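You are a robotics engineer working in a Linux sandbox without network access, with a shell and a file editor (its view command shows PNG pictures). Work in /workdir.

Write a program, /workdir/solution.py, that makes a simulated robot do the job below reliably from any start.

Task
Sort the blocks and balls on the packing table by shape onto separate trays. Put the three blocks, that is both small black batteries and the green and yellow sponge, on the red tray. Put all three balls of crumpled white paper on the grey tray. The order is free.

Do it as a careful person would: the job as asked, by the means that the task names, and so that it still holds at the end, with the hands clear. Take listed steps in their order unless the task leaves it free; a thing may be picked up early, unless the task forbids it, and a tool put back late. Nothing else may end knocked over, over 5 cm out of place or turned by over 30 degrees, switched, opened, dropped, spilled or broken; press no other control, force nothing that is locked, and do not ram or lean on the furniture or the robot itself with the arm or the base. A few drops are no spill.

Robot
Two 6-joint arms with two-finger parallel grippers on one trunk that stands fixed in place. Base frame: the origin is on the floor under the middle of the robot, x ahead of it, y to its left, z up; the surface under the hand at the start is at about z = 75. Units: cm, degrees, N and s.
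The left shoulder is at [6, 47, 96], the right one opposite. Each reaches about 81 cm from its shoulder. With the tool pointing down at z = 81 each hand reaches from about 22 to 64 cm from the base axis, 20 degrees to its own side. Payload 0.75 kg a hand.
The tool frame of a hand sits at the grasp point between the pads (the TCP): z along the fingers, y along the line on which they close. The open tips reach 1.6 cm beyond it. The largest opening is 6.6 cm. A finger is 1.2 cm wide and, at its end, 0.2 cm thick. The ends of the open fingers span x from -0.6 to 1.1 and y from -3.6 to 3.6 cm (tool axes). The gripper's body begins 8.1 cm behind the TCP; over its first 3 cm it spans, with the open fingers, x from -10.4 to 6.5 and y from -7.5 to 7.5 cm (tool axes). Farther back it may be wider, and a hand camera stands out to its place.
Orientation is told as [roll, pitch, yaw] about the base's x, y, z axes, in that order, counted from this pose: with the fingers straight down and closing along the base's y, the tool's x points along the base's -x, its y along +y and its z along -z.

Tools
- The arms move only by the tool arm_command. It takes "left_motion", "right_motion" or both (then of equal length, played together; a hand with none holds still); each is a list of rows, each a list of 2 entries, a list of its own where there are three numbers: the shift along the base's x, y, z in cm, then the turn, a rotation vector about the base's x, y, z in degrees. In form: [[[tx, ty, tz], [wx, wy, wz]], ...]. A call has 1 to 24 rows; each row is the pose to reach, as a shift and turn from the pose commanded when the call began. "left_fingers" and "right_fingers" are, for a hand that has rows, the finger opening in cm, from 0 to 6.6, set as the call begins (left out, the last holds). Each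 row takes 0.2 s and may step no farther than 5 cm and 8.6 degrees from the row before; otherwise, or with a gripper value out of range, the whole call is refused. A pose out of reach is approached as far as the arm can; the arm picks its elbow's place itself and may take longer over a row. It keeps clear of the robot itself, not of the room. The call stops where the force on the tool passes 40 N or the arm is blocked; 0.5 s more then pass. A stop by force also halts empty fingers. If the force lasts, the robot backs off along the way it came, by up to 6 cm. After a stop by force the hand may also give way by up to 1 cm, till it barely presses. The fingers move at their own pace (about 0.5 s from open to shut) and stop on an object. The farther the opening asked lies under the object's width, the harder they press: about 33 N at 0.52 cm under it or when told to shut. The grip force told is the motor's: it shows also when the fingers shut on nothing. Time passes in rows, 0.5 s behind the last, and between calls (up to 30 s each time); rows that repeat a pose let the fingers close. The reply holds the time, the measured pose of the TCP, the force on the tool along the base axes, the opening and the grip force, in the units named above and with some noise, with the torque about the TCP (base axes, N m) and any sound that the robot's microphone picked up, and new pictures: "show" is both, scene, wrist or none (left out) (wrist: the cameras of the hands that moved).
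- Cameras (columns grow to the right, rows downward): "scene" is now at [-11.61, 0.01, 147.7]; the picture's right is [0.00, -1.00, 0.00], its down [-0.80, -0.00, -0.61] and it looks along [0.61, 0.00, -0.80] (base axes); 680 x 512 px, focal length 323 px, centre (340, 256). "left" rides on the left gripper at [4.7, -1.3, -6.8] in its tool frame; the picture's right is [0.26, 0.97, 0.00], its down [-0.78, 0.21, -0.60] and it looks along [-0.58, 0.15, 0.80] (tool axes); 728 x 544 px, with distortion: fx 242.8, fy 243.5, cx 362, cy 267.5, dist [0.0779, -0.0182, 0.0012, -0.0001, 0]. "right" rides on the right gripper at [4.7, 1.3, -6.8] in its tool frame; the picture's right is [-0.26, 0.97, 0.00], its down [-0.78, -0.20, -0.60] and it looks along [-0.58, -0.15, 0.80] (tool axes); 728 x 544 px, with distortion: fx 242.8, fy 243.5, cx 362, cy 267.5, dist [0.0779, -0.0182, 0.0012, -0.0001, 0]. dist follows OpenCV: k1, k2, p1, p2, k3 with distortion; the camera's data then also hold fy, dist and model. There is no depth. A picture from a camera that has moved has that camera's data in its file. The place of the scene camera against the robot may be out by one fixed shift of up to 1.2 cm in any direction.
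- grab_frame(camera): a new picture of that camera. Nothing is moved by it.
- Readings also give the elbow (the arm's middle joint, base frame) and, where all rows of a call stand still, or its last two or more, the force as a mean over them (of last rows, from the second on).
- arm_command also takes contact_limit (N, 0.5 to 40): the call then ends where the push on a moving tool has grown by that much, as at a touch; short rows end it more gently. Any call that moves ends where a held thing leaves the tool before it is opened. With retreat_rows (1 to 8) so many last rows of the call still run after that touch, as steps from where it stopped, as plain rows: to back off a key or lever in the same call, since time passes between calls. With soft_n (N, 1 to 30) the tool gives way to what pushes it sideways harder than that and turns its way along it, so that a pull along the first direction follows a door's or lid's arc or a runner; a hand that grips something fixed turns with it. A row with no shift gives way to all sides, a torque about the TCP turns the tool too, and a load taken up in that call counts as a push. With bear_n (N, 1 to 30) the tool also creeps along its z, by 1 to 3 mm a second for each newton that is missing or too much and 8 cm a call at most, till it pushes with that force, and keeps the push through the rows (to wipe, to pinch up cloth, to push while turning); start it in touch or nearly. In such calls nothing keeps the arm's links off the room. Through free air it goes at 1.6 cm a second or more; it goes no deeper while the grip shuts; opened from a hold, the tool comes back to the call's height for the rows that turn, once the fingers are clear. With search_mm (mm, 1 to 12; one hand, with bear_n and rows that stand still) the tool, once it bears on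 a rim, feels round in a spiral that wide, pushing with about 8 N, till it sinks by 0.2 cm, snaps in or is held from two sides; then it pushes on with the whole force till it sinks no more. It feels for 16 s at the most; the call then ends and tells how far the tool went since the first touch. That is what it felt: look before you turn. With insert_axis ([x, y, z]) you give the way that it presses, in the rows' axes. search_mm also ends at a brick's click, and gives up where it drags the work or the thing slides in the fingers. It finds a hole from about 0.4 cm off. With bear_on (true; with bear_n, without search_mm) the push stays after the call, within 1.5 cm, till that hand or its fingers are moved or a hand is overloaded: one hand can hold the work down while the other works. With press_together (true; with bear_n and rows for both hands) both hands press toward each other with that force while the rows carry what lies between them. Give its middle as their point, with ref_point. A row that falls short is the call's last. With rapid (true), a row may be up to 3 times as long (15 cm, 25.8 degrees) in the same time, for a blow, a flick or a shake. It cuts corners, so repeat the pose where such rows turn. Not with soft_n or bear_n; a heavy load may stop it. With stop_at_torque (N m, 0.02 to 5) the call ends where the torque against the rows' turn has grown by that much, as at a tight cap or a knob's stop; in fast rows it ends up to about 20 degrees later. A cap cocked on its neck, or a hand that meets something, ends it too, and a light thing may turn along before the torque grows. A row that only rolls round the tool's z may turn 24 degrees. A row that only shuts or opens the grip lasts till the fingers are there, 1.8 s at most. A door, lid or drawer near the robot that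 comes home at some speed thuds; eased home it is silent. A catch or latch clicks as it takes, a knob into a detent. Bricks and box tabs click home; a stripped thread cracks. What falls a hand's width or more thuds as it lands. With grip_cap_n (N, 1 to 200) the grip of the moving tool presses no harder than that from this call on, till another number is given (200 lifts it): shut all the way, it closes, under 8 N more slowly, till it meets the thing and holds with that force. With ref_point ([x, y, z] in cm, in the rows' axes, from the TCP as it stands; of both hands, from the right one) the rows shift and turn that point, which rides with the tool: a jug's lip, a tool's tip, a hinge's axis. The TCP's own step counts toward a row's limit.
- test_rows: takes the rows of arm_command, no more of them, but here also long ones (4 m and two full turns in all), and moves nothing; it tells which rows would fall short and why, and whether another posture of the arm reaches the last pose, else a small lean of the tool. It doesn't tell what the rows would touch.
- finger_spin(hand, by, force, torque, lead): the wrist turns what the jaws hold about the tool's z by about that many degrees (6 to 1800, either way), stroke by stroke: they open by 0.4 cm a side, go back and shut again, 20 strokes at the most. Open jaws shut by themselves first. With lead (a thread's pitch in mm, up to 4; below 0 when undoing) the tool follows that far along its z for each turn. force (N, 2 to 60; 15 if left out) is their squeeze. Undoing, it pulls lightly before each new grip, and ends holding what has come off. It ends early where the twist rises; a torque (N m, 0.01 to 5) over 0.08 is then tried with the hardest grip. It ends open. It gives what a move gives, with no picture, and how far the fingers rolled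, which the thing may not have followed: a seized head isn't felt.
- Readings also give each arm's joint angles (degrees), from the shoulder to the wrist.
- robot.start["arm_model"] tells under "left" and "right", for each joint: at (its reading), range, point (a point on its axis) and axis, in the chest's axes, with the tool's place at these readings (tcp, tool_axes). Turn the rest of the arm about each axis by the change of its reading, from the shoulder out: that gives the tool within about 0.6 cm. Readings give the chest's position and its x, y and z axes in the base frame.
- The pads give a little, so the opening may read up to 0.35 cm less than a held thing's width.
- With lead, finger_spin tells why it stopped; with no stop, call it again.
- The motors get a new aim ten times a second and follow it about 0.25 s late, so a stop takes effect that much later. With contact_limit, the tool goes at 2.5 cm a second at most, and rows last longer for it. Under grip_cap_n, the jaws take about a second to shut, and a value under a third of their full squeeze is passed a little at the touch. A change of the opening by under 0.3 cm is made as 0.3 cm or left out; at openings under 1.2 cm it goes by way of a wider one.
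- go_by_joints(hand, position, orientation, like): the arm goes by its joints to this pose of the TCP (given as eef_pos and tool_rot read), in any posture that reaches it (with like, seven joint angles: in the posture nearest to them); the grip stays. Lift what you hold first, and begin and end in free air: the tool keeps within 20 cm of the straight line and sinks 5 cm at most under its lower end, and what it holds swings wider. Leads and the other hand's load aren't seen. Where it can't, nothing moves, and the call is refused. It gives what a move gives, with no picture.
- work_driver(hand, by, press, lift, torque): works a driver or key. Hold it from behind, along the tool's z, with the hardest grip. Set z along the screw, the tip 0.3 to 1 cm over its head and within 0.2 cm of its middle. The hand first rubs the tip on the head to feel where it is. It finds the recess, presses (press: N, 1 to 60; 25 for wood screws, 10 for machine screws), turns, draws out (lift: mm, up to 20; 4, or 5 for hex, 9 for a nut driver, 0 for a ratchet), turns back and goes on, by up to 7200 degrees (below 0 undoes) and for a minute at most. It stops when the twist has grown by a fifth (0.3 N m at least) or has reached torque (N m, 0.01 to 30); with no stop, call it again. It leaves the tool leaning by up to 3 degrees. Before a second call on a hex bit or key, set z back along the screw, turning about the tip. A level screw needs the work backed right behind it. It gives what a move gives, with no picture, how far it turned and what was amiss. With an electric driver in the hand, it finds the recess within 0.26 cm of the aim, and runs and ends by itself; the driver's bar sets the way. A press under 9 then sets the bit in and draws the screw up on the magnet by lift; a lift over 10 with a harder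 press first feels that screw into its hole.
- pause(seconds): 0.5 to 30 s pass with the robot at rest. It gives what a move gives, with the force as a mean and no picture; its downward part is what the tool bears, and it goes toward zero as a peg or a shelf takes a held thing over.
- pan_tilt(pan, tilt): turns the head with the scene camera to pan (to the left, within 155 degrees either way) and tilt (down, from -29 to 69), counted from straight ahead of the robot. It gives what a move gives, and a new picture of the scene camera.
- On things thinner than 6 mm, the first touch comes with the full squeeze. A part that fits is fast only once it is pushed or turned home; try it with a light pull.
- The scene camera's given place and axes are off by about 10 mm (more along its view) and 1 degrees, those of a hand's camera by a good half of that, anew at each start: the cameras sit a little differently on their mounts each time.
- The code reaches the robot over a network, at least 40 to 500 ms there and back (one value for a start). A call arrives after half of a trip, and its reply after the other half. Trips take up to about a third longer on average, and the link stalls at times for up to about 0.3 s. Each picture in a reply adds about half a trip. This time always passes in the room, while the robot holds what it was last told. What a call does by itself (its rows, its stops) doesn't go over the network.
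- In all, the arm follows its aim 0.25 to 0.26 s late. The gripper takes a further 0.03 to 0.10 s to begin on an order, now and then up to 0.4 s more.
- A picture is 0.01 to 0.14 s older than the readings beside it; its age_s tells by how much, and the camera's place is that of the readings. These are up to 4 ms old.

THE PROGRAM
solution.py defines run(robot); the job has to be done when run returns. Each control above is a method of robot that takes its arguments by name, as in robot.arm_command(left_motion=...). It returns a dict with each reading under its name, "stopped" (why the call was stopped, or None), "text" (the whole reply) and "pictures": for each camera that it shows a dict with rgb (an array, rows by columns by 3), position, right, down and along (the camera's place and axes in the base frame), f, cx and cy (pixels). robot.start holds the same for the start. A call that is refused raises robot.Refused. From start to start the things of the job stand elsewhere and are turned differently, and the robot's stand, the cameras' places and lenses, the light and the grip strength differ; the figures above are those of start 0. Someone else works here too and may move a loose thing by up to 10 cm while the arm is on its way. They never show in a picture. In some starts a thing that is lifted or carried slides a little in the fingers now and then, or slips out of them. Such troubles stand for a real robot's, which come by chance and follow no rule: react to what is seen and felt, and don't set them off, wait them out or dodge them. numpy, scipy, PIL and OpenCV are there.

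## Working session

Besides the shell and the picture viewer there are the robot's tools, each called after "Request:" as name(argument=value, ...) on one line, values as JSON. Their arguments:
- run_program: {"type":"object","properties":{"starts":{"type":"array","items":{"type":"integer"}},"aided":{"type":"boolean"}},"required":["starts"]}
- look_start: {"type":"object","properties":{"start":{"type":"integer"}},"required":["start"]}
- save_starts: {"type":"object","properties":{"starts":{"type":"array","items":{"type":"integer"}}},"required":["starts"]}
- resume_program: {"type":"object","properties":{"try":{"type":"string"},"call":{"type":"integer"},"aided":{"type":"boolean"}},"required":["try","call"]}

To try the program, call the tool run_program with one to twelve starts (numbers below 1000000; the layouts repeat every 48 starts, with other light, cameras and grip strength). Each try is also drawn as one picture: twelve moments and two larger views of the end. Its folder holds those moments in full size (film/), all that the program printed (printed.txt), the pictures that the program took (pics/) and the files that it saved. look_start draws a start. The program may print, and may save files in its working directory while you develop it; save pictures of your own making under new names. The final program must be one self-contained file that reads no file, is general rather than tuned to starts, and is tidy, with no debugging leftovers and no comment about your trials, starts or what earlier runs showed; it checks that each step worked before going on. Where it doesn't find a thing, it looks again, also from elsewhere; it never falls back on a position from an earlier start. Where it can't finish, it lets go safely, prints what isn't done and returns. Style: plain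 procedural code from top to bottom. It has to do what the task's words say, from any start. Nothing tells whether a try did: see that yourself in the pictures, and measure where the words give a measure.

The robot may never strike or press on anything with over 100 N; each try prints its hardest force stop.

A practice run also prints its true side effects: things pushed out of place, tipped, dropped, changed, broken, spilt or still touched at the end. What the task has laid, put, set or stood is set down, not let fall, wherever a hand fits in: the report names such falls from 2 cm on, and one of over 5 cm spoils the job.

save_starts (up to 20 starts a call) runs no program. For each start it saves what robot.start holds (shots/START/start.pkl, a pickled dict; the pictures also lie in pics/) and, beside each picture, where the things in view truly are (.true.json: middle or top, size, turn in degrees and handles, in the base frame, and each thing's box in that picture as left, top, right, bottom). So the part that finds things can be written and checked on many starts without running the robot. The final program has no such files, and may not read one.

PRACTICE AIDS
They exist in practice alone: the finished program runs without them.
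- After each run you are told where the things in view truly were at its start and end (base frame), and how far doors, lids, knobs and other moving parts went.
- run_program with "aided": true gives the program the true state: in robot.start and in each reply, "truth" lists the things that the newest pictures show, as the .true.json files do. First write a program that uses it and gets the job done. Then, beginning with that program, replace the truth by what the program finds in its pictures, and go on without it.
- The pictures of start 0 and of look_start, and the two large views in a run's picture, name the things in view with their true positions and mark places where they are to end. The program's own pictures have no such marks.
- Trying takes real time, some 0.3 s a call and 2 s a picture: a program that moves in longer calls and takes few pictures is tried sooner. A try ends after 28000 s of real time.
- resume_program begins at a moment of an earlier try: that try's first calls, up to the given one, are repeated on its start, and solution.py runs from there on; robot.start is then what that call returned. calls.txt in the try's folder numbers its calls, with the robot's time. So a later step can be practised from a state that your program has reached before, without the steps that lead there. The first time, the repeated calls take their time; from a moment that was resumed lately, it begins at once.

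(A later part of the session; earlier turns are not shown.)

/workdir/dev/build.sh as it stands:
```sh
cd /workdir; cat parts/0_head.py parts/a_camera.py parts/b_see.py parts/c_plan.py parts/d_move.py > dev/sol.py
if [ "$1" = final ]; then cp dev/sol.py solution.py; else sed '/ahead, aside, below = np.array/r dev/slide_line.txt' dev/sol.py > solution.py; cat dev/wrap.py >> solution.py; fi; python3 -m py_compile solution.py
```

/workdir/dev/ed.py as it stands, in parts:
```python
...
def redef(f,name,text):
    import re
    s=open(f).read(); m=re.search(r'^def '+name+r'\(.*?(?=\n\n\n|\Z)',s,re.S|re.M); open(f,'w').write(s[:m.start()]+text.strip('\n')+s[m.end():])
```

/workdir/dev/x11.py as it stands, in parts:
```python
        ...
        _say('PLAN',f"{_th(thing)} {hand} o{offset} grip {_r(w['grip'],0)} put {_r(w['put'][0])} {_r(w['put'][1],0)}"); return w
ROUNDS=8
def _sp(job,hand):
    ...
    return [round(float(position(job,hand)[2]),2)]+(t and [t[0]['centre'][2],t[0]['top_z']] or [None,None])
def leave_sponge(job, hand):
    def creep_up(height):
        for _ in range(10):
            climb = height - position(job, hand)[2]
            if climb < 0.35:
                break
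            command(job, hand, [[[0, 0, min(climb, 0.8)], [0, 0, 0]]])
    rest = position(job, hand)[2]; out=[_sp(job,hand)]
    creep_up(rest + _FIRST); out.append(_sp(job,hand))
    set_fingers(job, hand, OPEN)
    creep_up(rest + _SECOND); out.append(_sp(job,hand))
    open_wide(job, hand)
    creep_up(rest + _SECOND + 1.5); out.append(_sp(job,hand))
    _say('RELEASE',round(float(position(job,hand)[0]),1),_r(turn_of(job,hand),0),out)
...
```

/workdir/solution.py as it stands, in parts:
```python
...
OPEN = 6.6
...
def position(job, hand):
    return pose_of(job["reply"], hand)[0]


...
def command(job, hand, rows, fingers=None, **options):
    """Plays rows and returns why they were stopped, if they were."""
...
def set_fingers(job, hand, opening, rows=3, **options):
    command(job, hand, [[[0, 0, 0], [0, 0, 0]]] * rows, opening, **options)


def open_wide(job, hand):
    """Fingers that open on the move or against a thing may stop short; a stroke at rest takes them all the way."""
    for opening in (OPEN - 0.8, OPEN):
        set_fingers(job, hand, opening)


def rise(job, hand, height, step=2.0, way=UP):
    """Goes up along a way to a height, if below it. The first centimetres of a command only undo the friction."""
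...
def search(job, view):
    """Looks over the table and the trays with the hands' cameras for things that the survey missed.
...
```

```bash
cd /workdir && python3 - <<'E'
import sys; sys.path.insert(0,'dev'); from ed import *
redef(D,'leave_sponge','''def leave_sponge(job, hand, rest):
    """The open fingers are hardly wider than the sponge, so it would jam between them as they rise. They let it
    settle flat, then help it down to their tips from a centimetre above the rest, and once more in case it clings."""
    def creep_up(height):
        for _ in range(10):
            climb = height - position(job, hand)[2]
            if climb < 0.35:
                break
            command(job, hand, [[[0, 0, min(climb, 0.8)], [0, 0, 0]]])

    set_fingers(job, hand, OPEN)
    set_fingers(job, hand, 0.0, 6)
    creep_up(rest + 1.0)
    set_fingers(job, hand, OPEN)
    creep_up(rest + 2.5)
    open_wide(job, hand)
''')
sub(D,'''        leave_sponge(job, hand)
''','''        leave_sponge(job, hand, min(rest, position(job, hand)[2]))
''')
E
sh dev/build.sh; sed -n '1,/^ROUNDS=8/p' dev/x11.py | sed 's/ROUNDS=8/ROUNDS=3/' > dev/z7.py; cat dev/z7.py >> solution.py
cat > dev/z8.py <<'E'
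import sys,re,glob,ast
for f in sorted(glob.glob(f'runs/{sys.argv[1]}_*/trace.txt')):
    L=open(f).read().split('\n'); seq=[]; prev=''
    for l in L:
        if l.startswith('WATCH'):
            c=ast.literal_eval(l[6:l.index(' top')]); top=float(l.split(' top ')[1].split()[0])
            m=re.search(r"-> \[([^\]]*)\] \[([^\]]*)\].* w ([0-9.]+)",prev); fg=re.search(r"fingers': ([0-9.]+)",prev)
            seq.append((float(m[1].split(',')[2]),float(m[2].split(',')[1]),float(m[3]),fg and fg[1],c[2],top,c[0],c[1]))
        if l.startswith('SET_DOWN') and seq:
            idx=[i for i,s in enumerate(seq) if s[3]]
            print(f[5:-10],l[9:],f"x{seq[-1][6]:.0f} lean{seq[idx[0]][1]:.0f}",' | '.join(f"z{seq[i-1][0]:.1f} c{seq[i-1][4]:.1f}/{seq[i-1][5]-seq[i-1][4]:.1f}>f{seq[i][3]} c{seq[i][4]:.1f}" +(f" w{seq[i][2]:.1f}" if seq[i][3]=='0.0' else '') for i in idx[:4]),'end',seq[-1][4]); seq=[]
        prev=l
E
python3 dev/z8.py 084
```

```text
084_start1061 True x64 lean32 z79.3 c79.0/2.4>f6.6 c77.0 | z80.6 c77.0/1.6>f5.8 c77.0 | z81.0 c77.0/1.6>f6.6 c77.0 | z81.1 c77.0/1.6>f6.6 c77.0 end 77.0
084_start1067 True x58 lean12 z79.2 c78.2/1.7>f6.6 c77.0 | z80.8 c77.0/1.6>f5.8 c77.0 | z81.0 c77.0/1.6>f6.6 c77.0 | z81.1 c77.0/1.6>f6.6 c77.0 end 77.0
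084_start1073 True x57 lean5 z79.1 c78.7/1.8>f6.6 c77.0 | z80.7 c77.0/1.6>f5.8 c77.0 | z81.0 c77.0/1.6>f6.6 c77.0 | z81.1 c77.0/1.6>f6.6 c77.0 end 77.0
084_start1075 True x60 lean21 z78.8 c78.7/2.2>f6.6 c77.0 | z80.5 c77.0/1.6>f5.8 c77.0 | z80.9 c77.0/1.6>f6.6 c77.0 | z80.9 c77.0/1.6>f6.6 c77.0 end 77.0
```

Request:
run_program(starts=[1073,1075,1061,1067,1012,1019,1033,1022], aided=true)

```text
start 1073: the program ran to its end; ended at 28 s after 16 calls; force stops 0; side effects: none; picture: runs/087_start1073/film.png
truly, at the start (base frame, cm): printer battery middle [22.9, -19.6, 76.5], turned 142.0 degrees; red tray top [60.0, -15.0, 75.3], turned -90.0 degrees; printer battery middle [37.9, -0.3, 76.5], turned -94.0 degrees; sponge middle [25.5, -41.1, 76.6]; crumpled wrapper middle [31.2, 9.6, 77.0], turned 63.0 degrees; grey tray top [58.0, 6.5, 75.4], turned -90.0 degrees; paper ball middle [29.1, -2.5, 77.2], turned -102.0 degrees; paper ball middle [27.9, 21.3, 77.2], turned 52.0 degrees; green pass sticker middle [50.0, 20.1, 75.1], turned -90.0 degrees; grey tray middle [58.0, 6.5, 76.5], turned -90.0 degrees; mailer box left flap middle [60.7, -30.4, 80.8], turned to 180.1 degrees (shut 0.0, open 180.0); green pass sticker middle [55.0, 20.5, 75.1], turned -80.0 degrees; sticker sheet middle [55.0, 20.5, 75.0], turned -86.0 degrees; long wrapped lamp middle [60.6, -37.3, 77.4], turned -89.0 degrees; green pass sticker middle [60.0, 20.8, 75.1], turned -70.0 degrees; short wrapped lamp middle [59.3, -42.3, 77.4], turned -88.0 degrees
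truly, at the end (base frame, cm): printer battery middle [22.9, -19.6, 76.5], turned 142.0 degrees; red tray top [60.0, -15.0, 75.3], turned -90.0 degrees; printer battery middle [37.9, -0.3, 76.5], turned -94.0 degrees; sponge middle [25.5, -41.1, 76.6]; crumpled wrapper middle [31.2, 9.6, 77.0], turned 63.0 degrees; grey tray top [58.0, 6.5, 75.4], turned -90.0 degrees; paper ball middle [29.1, -2.5, 77.2], turned -102.0 degrees; paper ball middle [27.9, 21.3, 77.2], turned 52.0 degrees; mailer box right flap middle [61.7, -57.4, 82.6], turned to 152.0 degrees (shut 0.0, open 180.0); short wrapped lamp middle [59.3, -42.3, 77.4], turned -88.0 degrees; long wrapped lamp middle [61.1, -46.5, 77.4], turned -88.0 degrees; long wrapped lamp middle [61.8, -51.2, 77.4], turned -88.0 degrees; parcel scale middle [59.5, 41.5, 75.9], turned -90.0 degrees; mailer box middle [60.9, -44.2, 78.0], turned -88.0 degrees; long wrapped lamp middle [60.6, -37.3, 77.4], turned -89.0 degrees; mailer box left flap middle [60.7, -30.4, 80.8], turned to 180.1 degrees (shut 0.0, open 180.0)
truly, parts that move: mailer box left flap turns from 0 (shut) to 180 (open) degrees: 180.1 at the start, 180.1 to 180.1 on the way, 180.1 at the end; parcel scale tare button slides from 0 (shut) to 2 (open) mm: -0 at the start, -0 to -0 on the way, -0 at the end; mailer box right flap turns from 0 (shut) to 180 (open) degrees: 152 at the start, 152 to 152 on the way, 152 at the end
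Not done: 3 of 3 things not set down on the red tray; 3 of 3 things not set down on the grey tray

start 1075: the program ran to its end; ended at 111 s after 90 calls; force stops 0; side effects: none; picture: runs/087_start1075/film.png
truly, at the start (base frame, cm): printer battery middle [23.7, -3.3, 76.5], turned -132.0 degrees; red tray top [61.3, -8.6, 75.3], turned 94.0 degrees; printer battery middle [24.1, 10.6, 76.5], turned 14.0 degrees; sponge middle [32.2, -21.2, 76.6]; crumpled wrapper middle [28.4, 23.2, 77.0], turned 9.0 degrees; grey tray top [58.0, 16.5, 75.4], turned -90.0 degrees; paper ball middle [33.2, 3.4, 77.2], turned 102.0 degrees; paper ball middle [38.2, 19.0, 77.2], turned 165.0 degrees; green pass sticker middle [50.0, 30.1, 75.1], turned -90.0 degrees; grey tray middle [58.0, 16.5, 76.5], turned -90.0 degrees; green pass sticker middle [55.0, 30.5, 75.1], turned -80.0 degrees; sticker sheet middle [55.0, 30.5, 75.0], turned -86.0 degrees; green pass sticker middle [60.0, 30.8, 75.1], turned -70.0 degrees; mailer box left flap middle [60.7, -20.4, 80.8], turned to 180.1 degrees (shut 0.0, open 180.0); parcel scale tare button middle [48.7, 44.1, 76.9], slid to -0.0 (shut 0.0, open 0.2); red tray middle [61.3, -8.6, 77.5], turned 94.0 degrees
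truly, at the end (base frame, cm): printer battery middle [23.7, -3.3, 76.5], turned -132.0 degrees; red tray top [61.3, -8.6, 75.3], turned 94.0 degrees; printer battery middle [24.1, 10.6, 76.5], turned 14.0 degrees; sponge middle [56.1, -7.0, 77.0]; crumpled wrapper middle [28.4, 23.2, 77.0], turned 9.0 degrees; grey tray top [58.0, 16.5, 75.4], turned -90.0 degrees; paper ball middle [33.2, 3.4, 77.2], turned 102.0 degrees; paper ball middle [38.2, 19.0, 77.2], turned 165.0 degrees; mailer box right flap middle [61.7, -47.4, 82.6], turned to 152.0 degrees (shut 0.0, open 180.0); parcel scale middle [59.5, 51.5, 75.9], turned -90.0 degrees; long wrapped lamp middle [61.8, -41.1, 77.4], turned -88.0 degrees; green pass sticker middle [50.0, 30.1, 75.1], turned -90.0 degrees; long wrapped lamp middle [61.1, -36.5, 77.4], turned -88.0 degrees; short wrapped lamp middle [59.3, -32.3, 77.4], turned -88.0 degrees; blue bin middle [65.0, -68.2, 81.5], turned -96.0 degrees; mailer box middle [61.0, -34.2, 78.0], turned -88.0 degrees
truly, parts that move: mailer box left flap turns from 0 (shut) to 180 (open) degrees: 180.1 at the start, 180.1 to 180.1 on the way, 180.1 at the end; parcel scale tare button slides from 0 (shut) to 2 (open) mm: -0 at the start, -0 to -0 on the way, -0 at the end; mailer box right flap turns from 0 (shut) to 180 (open) degrees: 152 at the start, 152 to 152 on the way, 152 at the end
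Not done: 2 of 3 things not set down on the red tray; 3 of 3 things not set down on the grey tray

start 1061: the program ran to its end; ended at 134 s after 96 calls; force stops 0; side effects: none; picture: runs/087_start1061/film.png
truly, at the start (base frame, cm): printer battery middle [28.1, -17.7, 76.5], turned 13.0 degrees; red tray top [64.3, -6.7, 75.3], turned -93.0 degrees; printer battery middle [27.6, 5.6, 76.5], turned -33.0 degrees; sponge middle [35.9, -31.1, 76.6]; crumpled wrapper middle [23.9, 20.1, 77.0], turned -66.0 degrees; grey tray top [58.0, 16.5, 75.4], turned -90.0 degrees; paper ball middle [38.4, -3.9, 77.2], turned -89.0 degrees; paper ball middle [40.3, 25.8, 77.2], turned 162.0 degrees; green pass sticker middle [50.0, 30.1, 75.1], turned -90.0 degrees; grey tray middle [58.0, 16.5, 76.5], turned -90.0 degrees; green pass sticker middle [55.0, 30.5, 75.1], turned -80.0 degrees; sticker sheet middle [55.0, 30.5, 75.0], turned -86.0 degrees; green pass sticker middle [60.0, 30.8, 75.1], turned -70.0 degrees; parcel scale tare button middle [48.7, 44.1, 76.9], slid to -0.0 (shut 0.0, open 0.2); red tray middle [64.3, -6.7, 77.5], turned -93.0 degrees; marker pen middle [71.0, 32.0, 75.9], turned -70.0 degrees
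truly, at the end (base frame, cm): printer battery middle [28.1, -17.7, 76.5], turned 13.0 degrees; red tray top [64.3, -6.7, 75.3], turned -93.0 degrees; printer battery middle [27.6, 5.6, 76.5], turned -33.0 degrees; sponge middle [63.0, -8.2, 77.0]; crumpled wrapper middle [23.9, 20.1, 77.0], turned -66.0 degrees; grey tray top [58.0, 16.5, 75.4], turned -90.0 degrees; paper ball middle [38.4, -3.9, 77.2], turned -89.0 degrees; paper ball middle [40.3, 25.8, 77.2], turned 162.0 degrees; mailer box right flap middle [61.7, -47.4, 82.6], turned to 152.0 degrees (shut 0.0, open 180.0); parcel scale middle [59.5, 51.5, 75.9], turned -90.0 degrees; green pass sticker middle [50.0, 30.1, 75.1], turned -90.0 degrees; long wrapped lamp middle [61.8, -41.1, 77.4], turned -88.0 degrees; long wrapped lamp middle [61.1, -36.5, 77.4], turned -88.0 degrees; green pass sticker middle [55.0, 30.5, 75.1], turned -80.0 degrees; sticker sheet middle [55.0, 30.5, 75.0], turned -86.0 degrees; short wrapped lamp middle [59.3, -32.3, 77.4], turned -88.0 degrees
truly, parts that move: parcel scale tare button slides from 0 (shut) to 2 (open) mm: -0 at the start, -0 to -0 on the way, -0 at the end; mailer box left flap turns from 0 (shut) to 180 (open) degrees: 180.1 at the start, 180.1 to 180.1 on the way, 180.1 at the end; mailer box right flap turns from 0 (shut) to 180 (open) degrees: 152 at the start, 152 to 152 on the way, 152 at the end; mailer box lid turns from 0 (shut) to 180 (open) degrees: 180.4 at the start, 180.4 to 180.4 on the way, 180.4 at the end
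Not done: 2 of 3 things not set down on the red tray; 3 of 3 things not set down on the grey tray

start 1067: the program ran to its end; ended at 108 s after 84 calls; force stops 0; side effects: none; picture: runs/087_start1067/film.png
truly, at the start (base frame, cm): printer battery middle [28.3, -26.6, 76.5], turned -3.0 degrees; red tray top [60.0, -10.0, 75.3], turned -90.0 degrees; printer battery middle [34.7, 14.1, 76.5], turned 116.0 degrees; sponge middle [38.4, -41.6, 76.6]; crumpled wrapper middle [28.8, 25.6, 77.0], turned 148.0 degrees; grey tray top [58.0, 11.5, 75.4], turned -90.0 degrees; paper ball middle [34.4, -5.7, 77.2], turned -116.0 degrees; paper ball middle [42.3, 26.6, 77.2], turned -172.0 degrees; red tray middle [60.0, -10.0, 77.5], turned -90.0 degrees; mailer box left flap middle [60.7, -25.4, 80.8], turned to 180.1 degrees (shut 0.0, open 180.0); grey tray middle [58.0, 11.5, 76.5], turned -90.0 degrees; long wrapped lamp middle [60.6, -32.3, 77.4], turned -89.0 degrees; green pass sticker middle [50.0, 25.1, 75.1], turned -90.0 degrees; short wrapped lamp middle [59.3, -37.3, 77.4], turned -88.0 degrees
truly, at the end (base frame, cm): printer battery middle [28.3, -26.6, 76.5], turned -3.0 degrees; red tray top [60.0, -10.0, 75.3], turned -90.0 degrees; printer battery middle [34.7, 14.1, 76.5], turned 116.0 degrees; sponge middle [59.0, -12.3, 77.0]; crumpled wrapper middle [28.8, 25.6, 77.0], turned 148.0 degrees; grey tray top [58.0, 11.5, 75.4], turned -90.0 degrees; paper ball middle [34.4, -5.7, 77.2], turned -116.0 degrees; paper ball middle [42.3, 26.6, 77.2], turned -172.0 degrees; mailer box right flap middle [61.7, -52.4, 82.6], turned to 152.0 degrees (shut 0.0, open 180.0); parcel scale middle [59.5, 46.5, 75.9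], turned -90.0 degrees; long wrapped lamp middle [61.8, -46.1, 77.4], turned -88.0 degrees; long wrapped lamp middle [61.1, -41.5, 77.4], turned -88.0 degrees; short wrapped lamp middle [59.3, -37.3, 77.4], turned -88.0 degrees; mailer box middle [61.0, -39.2, 78.0], turned -88.0 degrees; long wrapped lamp middle [60.6, -32.3, 77.4], turned -89.0 degrees; green pass sticker middle [50.0, 25.1, 75.1], turned -90.0 degrees
truly, parts that move: mailer box left flap turns from 0 (shut) to 180 (open) degrees: 180.1 at the start, 180.1 to 180.1 on the way, 180.1 at the end; mailer box right flap turns from 0 (shut) to 180 (open) degrees: 152 at the start, 152 to 152 on the way, 152 at the end; mailer box lid turns from 0 (shut) to 180 (open) degrees: 180.4 at the start, 180.4 to 180.4 on the way, 180.4 at the end
Not done: 2 of 3 things not set down on the red tray; 3 of 3 things not set down on the grey tray

start 1012: the program ran to its end; ended at 125 s after 92 calls; force stops 0; side effects: none; picture: runs/087_start1012/film.png
truly, at the start (base frame, cm): printer battery middle [33.8, -16.2, 76.5], turned 10.0 degrees; red tray top [65.0, 0.0, 75.3], turned -90.0 degrees; printer battery middle [40.9, 8.3, 76.5], turned -11.0 degrees; sponge middle [39.7, -31.2, 76.6]; crumpled wrapper middle [46.5, 24.8, 77.0], turned -94.0 degrees; grey tray top [63.0, 21.5, 75.4], turned -90.0 degrees; paper ball middle [28.8, 3.3, 77.2], turned -174.0 degrees; paper ball middle [43.5, 46.2, 77.2], turned -78.0 degrees; mailer box left flap middle [65.7, -15.4, 80.8], turned to 180.1 degrees (shut 0.0, open 180.0); red tray middle [65.0, 0.0, 77.5], turned -90.0 degrees; green pass sticker middle [55.0, 35.1, 75.1], turned -90.0 degrees; grey tray middle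 [63.0, 21.5, 76.5], turned -90.0 degrees; long wrapped lamp middle [65.6, -22.3, 77.4], turned -89.0 degrees; green pass sticker middle [60.0, 35.5, 75.1], turned -80.0 degrees; sticker sheet middle [60.0, 35.5, 75.0], turned -86.0 degrees; short wrapped lamp middle [64.3, -27.3, 77.4], turned -88.0 degrees
truly, at the end (base frame, cm): printer battery middle [33.8, -16.2, 76.5], turned 10.0 degrees; red tray top [65.0, 0.0, 75.3], turned -90.0 degrees; printer battery middle [40.9, 8.3, 76.5], turned -11.0 degrees; sponge middle [62.6, 0.1, 77.0]; crumpled wrapper middle [46.5, 24.8, 77.0], turned -94.0 degrees; grey tray top [63.0, 21.5, 75.4], turned -90.0 degrees; paper ball middle [28.8, 3.3, 77.2], turned -174.0 degrees; paper ball middle [43.5, 46.2, 77.2], turned -78.0 degrees; green pass sticker middle [55.0, 35.1, 75.1], turned -90.0 degrees; mailer box right flap middle [66.7, -42.4, 82.6], turned to 152.0 degrees (shut 0.0, open 180.0); parcel scale middle [64.5, 56.5, 75.9], turned -90.0 degrees; green pass sticker middle [60.0, 35.5, 75.1], turned -80.0 degrees; sticker sheet middle [60.0, 35.5, 75.0], turned -86.0 degrees
truly, parts that move: mailer box left flap turns from 0 (shut) to 180 (open) degrees: 180.1 at the start, 180.1 to 180.1 on the way, 180.1 at the end; mailer box right flap turns from 0 (shut) to 180 (open) degrees: 152 at the start, 152 to 152 on the way, 152 at the end; mailer box lid turns from 0 (shut) to 180 (open) degrees: 180.4 at the start, 180.4 to 180.4 on the way, 180.4 at the end
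Not done: 2 of 3 things not set down on the red tray; 3 of 3 things not set down on the grey tray

start 1019: the program ran to its end; ended at 134 s after 82 calls; force stops 0; side effects: none; picture: runs/087_start1019/film.png
truly, at the start (base frame, cm): printer battery middle [28.3, -26.6, 76.5], turned -4.0 degrees; red tray top [60.0, -10.0, 75.3], turned -90.0 degrees; printer battery middle [34.7, 14.1, 76.5], turned 116.0 degrees; sponge middle [38.4, -41.6, 76.6]; crumpled wrapper middle [28.8, 25.6, 77.0], turned 148.0 degrees; grey tray top [58.0, 11.5, 75.4], turned -90.0 degrees; paper ball middle [34.4, -5.7, 77.2], turned -116.0 degrees; paper ball middle [42.3, 26.6, 77.2], turned -172.0 degrees; green pass sticker middle [50.0, 25.1, 75.1], turned -90.0 degrees; mailer box left flap middle [60.7, -25.4, 80.8], turned to 180.1 degrees (shut 0.0, open 180.0); grey tray middle [58.0, 11.5, 76.5], turned -90.0 degrees; red tray middle [60.0, -10.0, 77.5], turned -90.0 degrees; green pass sticker middle [55.0, 25.5, 75.1], turned -80.0 degrees; sticker sheet middle [55.0, 25.5, 75.0], turned -86.0 degrees; green pass sticker middle [60.0, 25.8, 75.1], turned -70.0 degrees; long wrapped lamp middle [60.6, -32.3, 77.4], turned -89.0 degrees
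truly, at the end (base frame, cm): printer battery middle [28.3, -26.6, 76.5], turned -4.0 degrees; red tray top [60.0, -10.0, 75.3], turned -90.0 degrees; printer battery middle [34.7, 14.1, 76.5], turned 116.0 degrees; sponge middle [58.4, -11.5, 77.0]; crumpled wrapper middle [28.8, 25.6, 77.0], turned 148.0 degrees; grey tray top [58.0, 11.5, 75.4], turned -90.0 degrees; paper ball middle [34.4, -5.7, 77.2], turned -116.0 degrees; paper ball middle [42.3, 26.6, 77.2], turned -172.0 degrees; mailer box right flap middle [61.7, -52.4, 82.6], turned to 152.0 degrees (shut 0.0, open 180.0); parcel scale middle [59.5, 46.5, 75.9], turned -90.0 degrees; long wrapped lamp middle [61.8, -46.2, 77.4], turned -88.0 degrees; long wrapped lamp middle [61.1, -41.5, 77.4], turned -88.0 degrees; short wrapped lamp middle [59.3, -37.3, 77.4], turned -88.0 degrees; mailer box middle [60.9, -39.2, 78.0], turned -88.0 degrees; long wrapped lamp middle [60.6, -32.3, 77.4], turned -89.0 degrees; green pass sticker middle [50.0, 25.1, 75.1], turned -90.0 degrees
truly, parts that move: mailer box left flap turns from 0 (shut) to 180 (open) degrees: 180.1 at the start, 180.1 to 180.1 on the way, 180.1 at the end; mailer box right flap turns from 0 (shut) to 180 (open) degrees: 152 at the start, 152 to 152 on the way, 152 at the end; mailer box lid turns from 0 (shut) to 180 (open) degrees: 180.4 at the start, 180.4 to 180.4 on the way, 180.4 at the end
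Not done: 2 of 3 things not set down on the red tray; 3 of 3 things not set down on the grey tray

start 1033: the program ran to its end; ended at 183 s after 110 calls; force stops 0; side effects: none; picture: runs/087_start1033/film.png
truly, at the start (base frame, cm): printer battery middle [29.8, -3.8, 76.5], turned -94.0 degrees; red tray top [65.0, 0.0, 75.3], turned -90.0 degrees; printer battery middle [30.4, 16.0, 76.5], turned -158.0 degrees; sponge middle [29.2, -21.7, 76.6]; crumpled wrapper middle [45.4, 36.0, 77.0], turned 87.0 degrees; grey tray top [63.0, 21.5, 75.4], turned -90.0 degrees; paper ball middle [33.1, 4.0, 77.2], turned 73.0 degrees; paper ball middle [36.3, 40.9, 77.2], turned -128.0 degrees; green pass sticker middle [55.0, 35.1, 75.1], turned -90.0 degrees; grey tray middle [63.0, 21.5, 76.5], turned -90.0 degrees; green pass sticker middle [60.0, 35.5, 75.1], turned -80.0 degrees; sticker sheet middle [60.0, 35.5, 75.0], turned -86.0 degrees; green pass sticker middle [65.0, 35.8, 75.1], turned -70.0 degrees
truly, at the end (base frame, cm): printer battery middle [29.8, -3.8, 76.5], turned -94.0 degrees; red tray top [65.0, 0.0, 75.3], turned -90.0 degrees; printer battery middle [30.4, 16.0, 76.5], turned -158.0 degrees; sponge middle [63.9, -1.7, 77.0]; crumpled wrapper middle [45.4, 36.0, 77.0], turned 87.0 degrees; grey tray top [63.0, 21.5, 75.4], turned -90.0 degrees; paper ball middle [33.1, 4.0, 77.2], turned 73.0 degrees; paper ball middle [36.3, 40.9, 77.2], turned -128.0 degrees; green pass sticker middle [55.0, 35.1, 75.1], turned -90.0 degrees; mailer box right flap middle [66.7, -42.4, 82.6], turned to 152.0 degrees (shut 0.0, open 180.0); parcel scale middle [64.5, 56.5, 75.9], turned -90.0 degrees; green pass sticker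 middle [60.0, 35.5, 75.1], turned -80.0 degrees; sticker sheet middle [60.0, 35.5, 75.0], turned -86.0 degrees
truly, parts that move: mailer box right flap turns from 0 (shut) to 180 (open) degrees: 152 at the start, 152 to 152 on the way, 152 at the end; mailer box left flap turns from 0 (shut) to 180 (open) degrees: 180.1 at the start, 180.1 to 180.1 on the way, 180.1 at the end
Not done: 2 of 3 things not set down on the red tray; 3 of 3 things not set down on the grey tray

start 1022: the program ran to its end; ended at 161 s after 104 calls; force stops 0; side effects: none; picture: runs/087_start1022/film.png
truly, at the start (base frame, cm): printer battery middle [28.8, -22.8, 76.5], turned -35.0 degrees; red tray top [58.5, -13.4, 75.3], turned 98.0 degrees; printer battery middle [39.5, 6.3, 76.5], turned 14.0 degrees; sponge middle [45.2, -38.4, 76.6]; crumpled wrapper middle [26.4, 9.8, 77.0], turned -165.0 degrees; grey tray top [58.0, 11.5, 75.4], turned -90.0 degrees; paper ball middle [28.3, -8.4, 77.2], turned -145.0 degrees; paper ball middle [40.0, 31.0, 77.2], turned 96.0 degrees; green pass sticker middle [50.0, 25.1, 75.1], turned -90.0 degrees; grey tray middle [58.0, 11.5, 76.5], turned -90.0 degrees; green pass sticker middle [55.0, 25.5, 75.1], turned -80.0 degrees; sticker sheet middle [55.0, 25.5, 75.0], turned -86.0 degrees; mailer box left flap middle [60.7, -25.4, 80.8], turned to 180.1 degrees (shut 0.0, open 180.0); red tray middle [58.5, -13.4, 77.5], turned 98.0 degrees; green pass sticker middle [60.0, 25.8, 75.1], turned -70.0 degrees; long wrapped lamp middle [60.6, -32.3, 77.4], turned -89.0 degrees
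truly, at the end (base frame, cm): printer battery middle [28.8, -22.8, 76.5], turned -35.0 degrees; red tray top [58.5, -13.4, 75.3], turned 98.0 degrees; printer battery middle [39.5, 6.3, 76.5], turned 14.0 degrees; sponge middle [56.7, -11.7, 77.0]; crumpled wrapper middle [26.4, 9.8, 77.0], turned -165.0 degrees; grey tray top [58.0, 11.5, 75.4], turned -90.0 degrees; paper ball middle [28.3, -8.4, 77.2], turned -145.0 degrees; paper ball middle [40.0, 31.0, 77.2], turned 96.0 degrees; mailer box right flap middle [61.7, -52.4, 82.6], turned to 152.1 degrees (shut 0.0, open 180.0); parcel scale middle [59.5, 46.5, 75.9], turned -90.0 degrees; long wrapped lamp middle [61.8, -46.2, 77.4], turned -88.0 degrees; long wrapped lamp middle [61.1, -41.5, 77.4], turned -88.0 degrees; short wrapped lamp middle [59.3, -37.3, 77.4], turned -88.0 degrees; mailer box middle [60.9, -39.2, 78.0], turned -88.0 degrees; green pass sticker middle [50.0, 25.1, 75.1], turned -90.0 degrees; long wrapped lamp middle [60.6, -32.3, 77.4], turned -89.0 degrees
truly, parts that move: mailer box left flap turns from 0 (shut) to 180 (open) degrees: 180.1 at the start, 180.1 to 187.2 on the way, 187.1 at the end; parcel scale tare button slides from 0 (shut) to 2 (open) mm: -0 at the start, -0 to -0 on the way, -0 at the end; mailer box right flap turns from 0 (shut) to 180 (open) degrees: 152 at the start, 152 to 152.1 on the way, 152.1 at the end; mailer box lid turns from 0 (shut) to 180 (open) degrees: 180.4 at the start, 180.4 to 180.4 on the way, 180.4 at the end
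Not done: 2 of 3 things not set down on the red tray; 3 of 3 things not set down on the grey tray
```

```bash
cd /workdir && cp old12/solution.py solution.py; python3 dev/z8.py 087; grep -v '^  #\|^WATCH\|^SLIDE\|^FIT' runs/087_start1022/trace.txt | cut -c1-200
```

```text
087_start1012 True x63 lean41 z78.3 c77.7/2.2>f6.6 c77.0 | z78.4 c77.0/1.6>f0.0 c77.0 w4.2 | z78.9 c77.2/2.0>f6.6 c77.0 | z80.9 c77.0/1.6>f5.8 c77.0 end 77.0
087_start1019 True x58 lean16 z78.4 c77.7/2.0>f6.6 c77.0 | z78.3 c77.0/1.6>f0.0 c77.0 w4.3 | z79.0 c77.3/1.9>f6.6 c77.0 | z80.6 c77.5/2.0>f5.8 c77.0 end 77.0
087_start1022 True x57 lean12 z78.4 c77.1/1.7>f6.6 c77.0 | z78.3 c77.0/1.6>f0.0 c77.0 w4.4 | z79.2 c77.5/1.9>f6.6 c77.0 | z80.8 c77.0/1.6>f5.8 c77.0 end 77.0
087_start1033 True x64 lean36 z78.9 c78.2/2.6>f6.6 c77.0 | z78.8 c77.0/1.6>f0.0 c77.1 w2.8 | z79.6 c78.0/2.5>f6.6 c77.0 | z81.5 c77.0/1.6>f5.8 c77.0 end 77.0
087_start1061 True x63 lean32 z78.2 c77.9/2.6>f6.6 c77.0 | z78.2 c77.0/1.6>f0.0 c77.0 w4.3 | z78.8 c77.3/1.9>f6.6 c77.0 | z80.2 c77.0/1.6>f5.8 c77.0 end 77.0
087_start1067 True x59 lean16 z78.2 c77.5/2.0>f6.6 c77.0 | z78.1 c77.0/1.6>f0.0 c77.0 w4.4 | z79.0 c77.6/2.0>f6.6 c77.0 | z80.7 c77.0/1.6>f5.8 c77.0 end 77.0
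087_start1075 True x56 lean18 z78.0 c77.7/2.1>f6.6 c77.0 | z78.0 c77.0/1.6>f0.0 c77.0 w4.5 | z78.9 c77.5/2.0>f6.6 c77.0 | z80.5 c77.0/1.6>f5.8 c77.0 end 77.0
SURVEY ({'red': [61.7, -14.9, 8.3], 'grey': [61.4, 10.4, -1.3]}, 11, 'todo', ['sponge[48.64, -40.49]y1 s4.0 v1.00 c84/7', 'battery[42.02, 4.97]y-73 s4.0 v0.99 c38/3', 'ball[42.69, 29.81]y44 s4.0 v0.99
ALIGN_SCENE (True, [-3.18, 1.27])
SURVEY ({'red': [58.5, -13.6, 8.4], 'grey': [58.1, 11.7, -1.8]}, 11, 'todo', ['sponge[45.35, -39.22]y1 s4.0 v1.00 c84/8', 'long ball[25.56, 9.84]y17 s4.0 v0.96 c32/4', 'ball[27.41, -8.58]y-6 s4.0 v0.9
PLAN sponge[45.35, -39.22]y1 s4.0 v1.00 c84/8 right o2.4 grip [1.0, 10.0, 0.0] put [57.6, -11.9] [38.0, 12.0, 0.0]
SIGHT sponge[44.88, -38.83]y-0 s4.0 v1.00 c51/6
SIGHT sponge[44.97, -38.61]y-0 s4.0 v0.99 c50/6
HOME_IN ([44.97, -38.53], [-0.0, 10.0, 0.0])
REALIGN_SCENE ([-3.56, 1.97], [-3.37, 1.62], [57.36, -11.54])
SINK -0.06
TAKE ([43.01, -38.7, 77.92], [-2.0, 10.0, 0.0])
CARRY True
SINK 0.07
SET_DOWN True
SURVEY ({'red': [58.4, -13.3, 8.2], 'grey': [57.9, 12.1, -1.9]}, 11, 'todo', ['long ball[25.35, 10.18]y17 s4.0 v0.94 c31/4', 'battery[27.9, -22.8]y54 s4.0 v0.96 c33/3', 'ball[27.29, -8.2]y-11 s4.0 v0.
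PLAN sponge[56.71, -11.76]y42 s4.0 v0.99 c66/4 right o2.4 grip [42.0, 24.0, 0.0] put [34.0, -36.0] [-15.0, 25.0, 0.0]
SIGHT sponge[56.74, -11.93]y40 s4.0 v0.99 c49/6
SIGHT sponge[56.76, -11.8]y40 s4.0 v0.99 c51/6
HOME_IN ([56.74, -11.78], [40.0, 22.0, 0.0])
REALIGN_SCENE ([-3.35, 1.6], [-3.35, 1.6], [34.02, -36.02])
SINK 0.18
TAKE None
SURVEY ({'red': [58.3, -13.3, 8.3], 'grey': [58.0, 12.0, -1.9]}, 11, 'todo', ['long ball[25.36, 10.16]y17 s4.0 v0.95 c32/4', 'ball[27.32, -8.3]y0 s4.0 v0.99 c18/4', 'battery[27.96, -22.83]y53 s4.0 v0.
```

```bash
cd /workdir && python3 - <<'E'
import sys; sys.path.insert(0,'dev'); from ed import *
redef(D,'leave_sponge','''def leave_sponge(job, hand, rest):
    """The open fingers are hardly wider than the sponge, so it would jam between them as they rise. They let it settle
    flat, take it anew and open a centimetre up, where it slides down to their tips, and once more in case it clings."""
    def creep_up(height):
        for _ in range(10):
            climb = height - position(job, hand)[2]
            if climb < 0.35:
                break
            command(job, hand, [[[0, 0, min(climb, 0.8)], [0, 0, 0]]])

    set_fingers(job, hand, OPEN)
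    set_fingers(job, hand, 0.0, 6)
    creep_up(rest + 1.25)
    set_fingers(job, hand, OPEN)
    creep_up(rest + 2.7)
    open_wide(job, hand)
''')
E
sh dev/build.sh final && awk 'length>120' solution.py; grep -n "leave_sponge" solution.py; mkdir -p old13 && cp -r parts solution.py old13/
```

```text
1190:def leave_sponge(job, hand, rest):
1227:        leave_sponge(job, hand, min(rest, position(job, hand)[2]))
```

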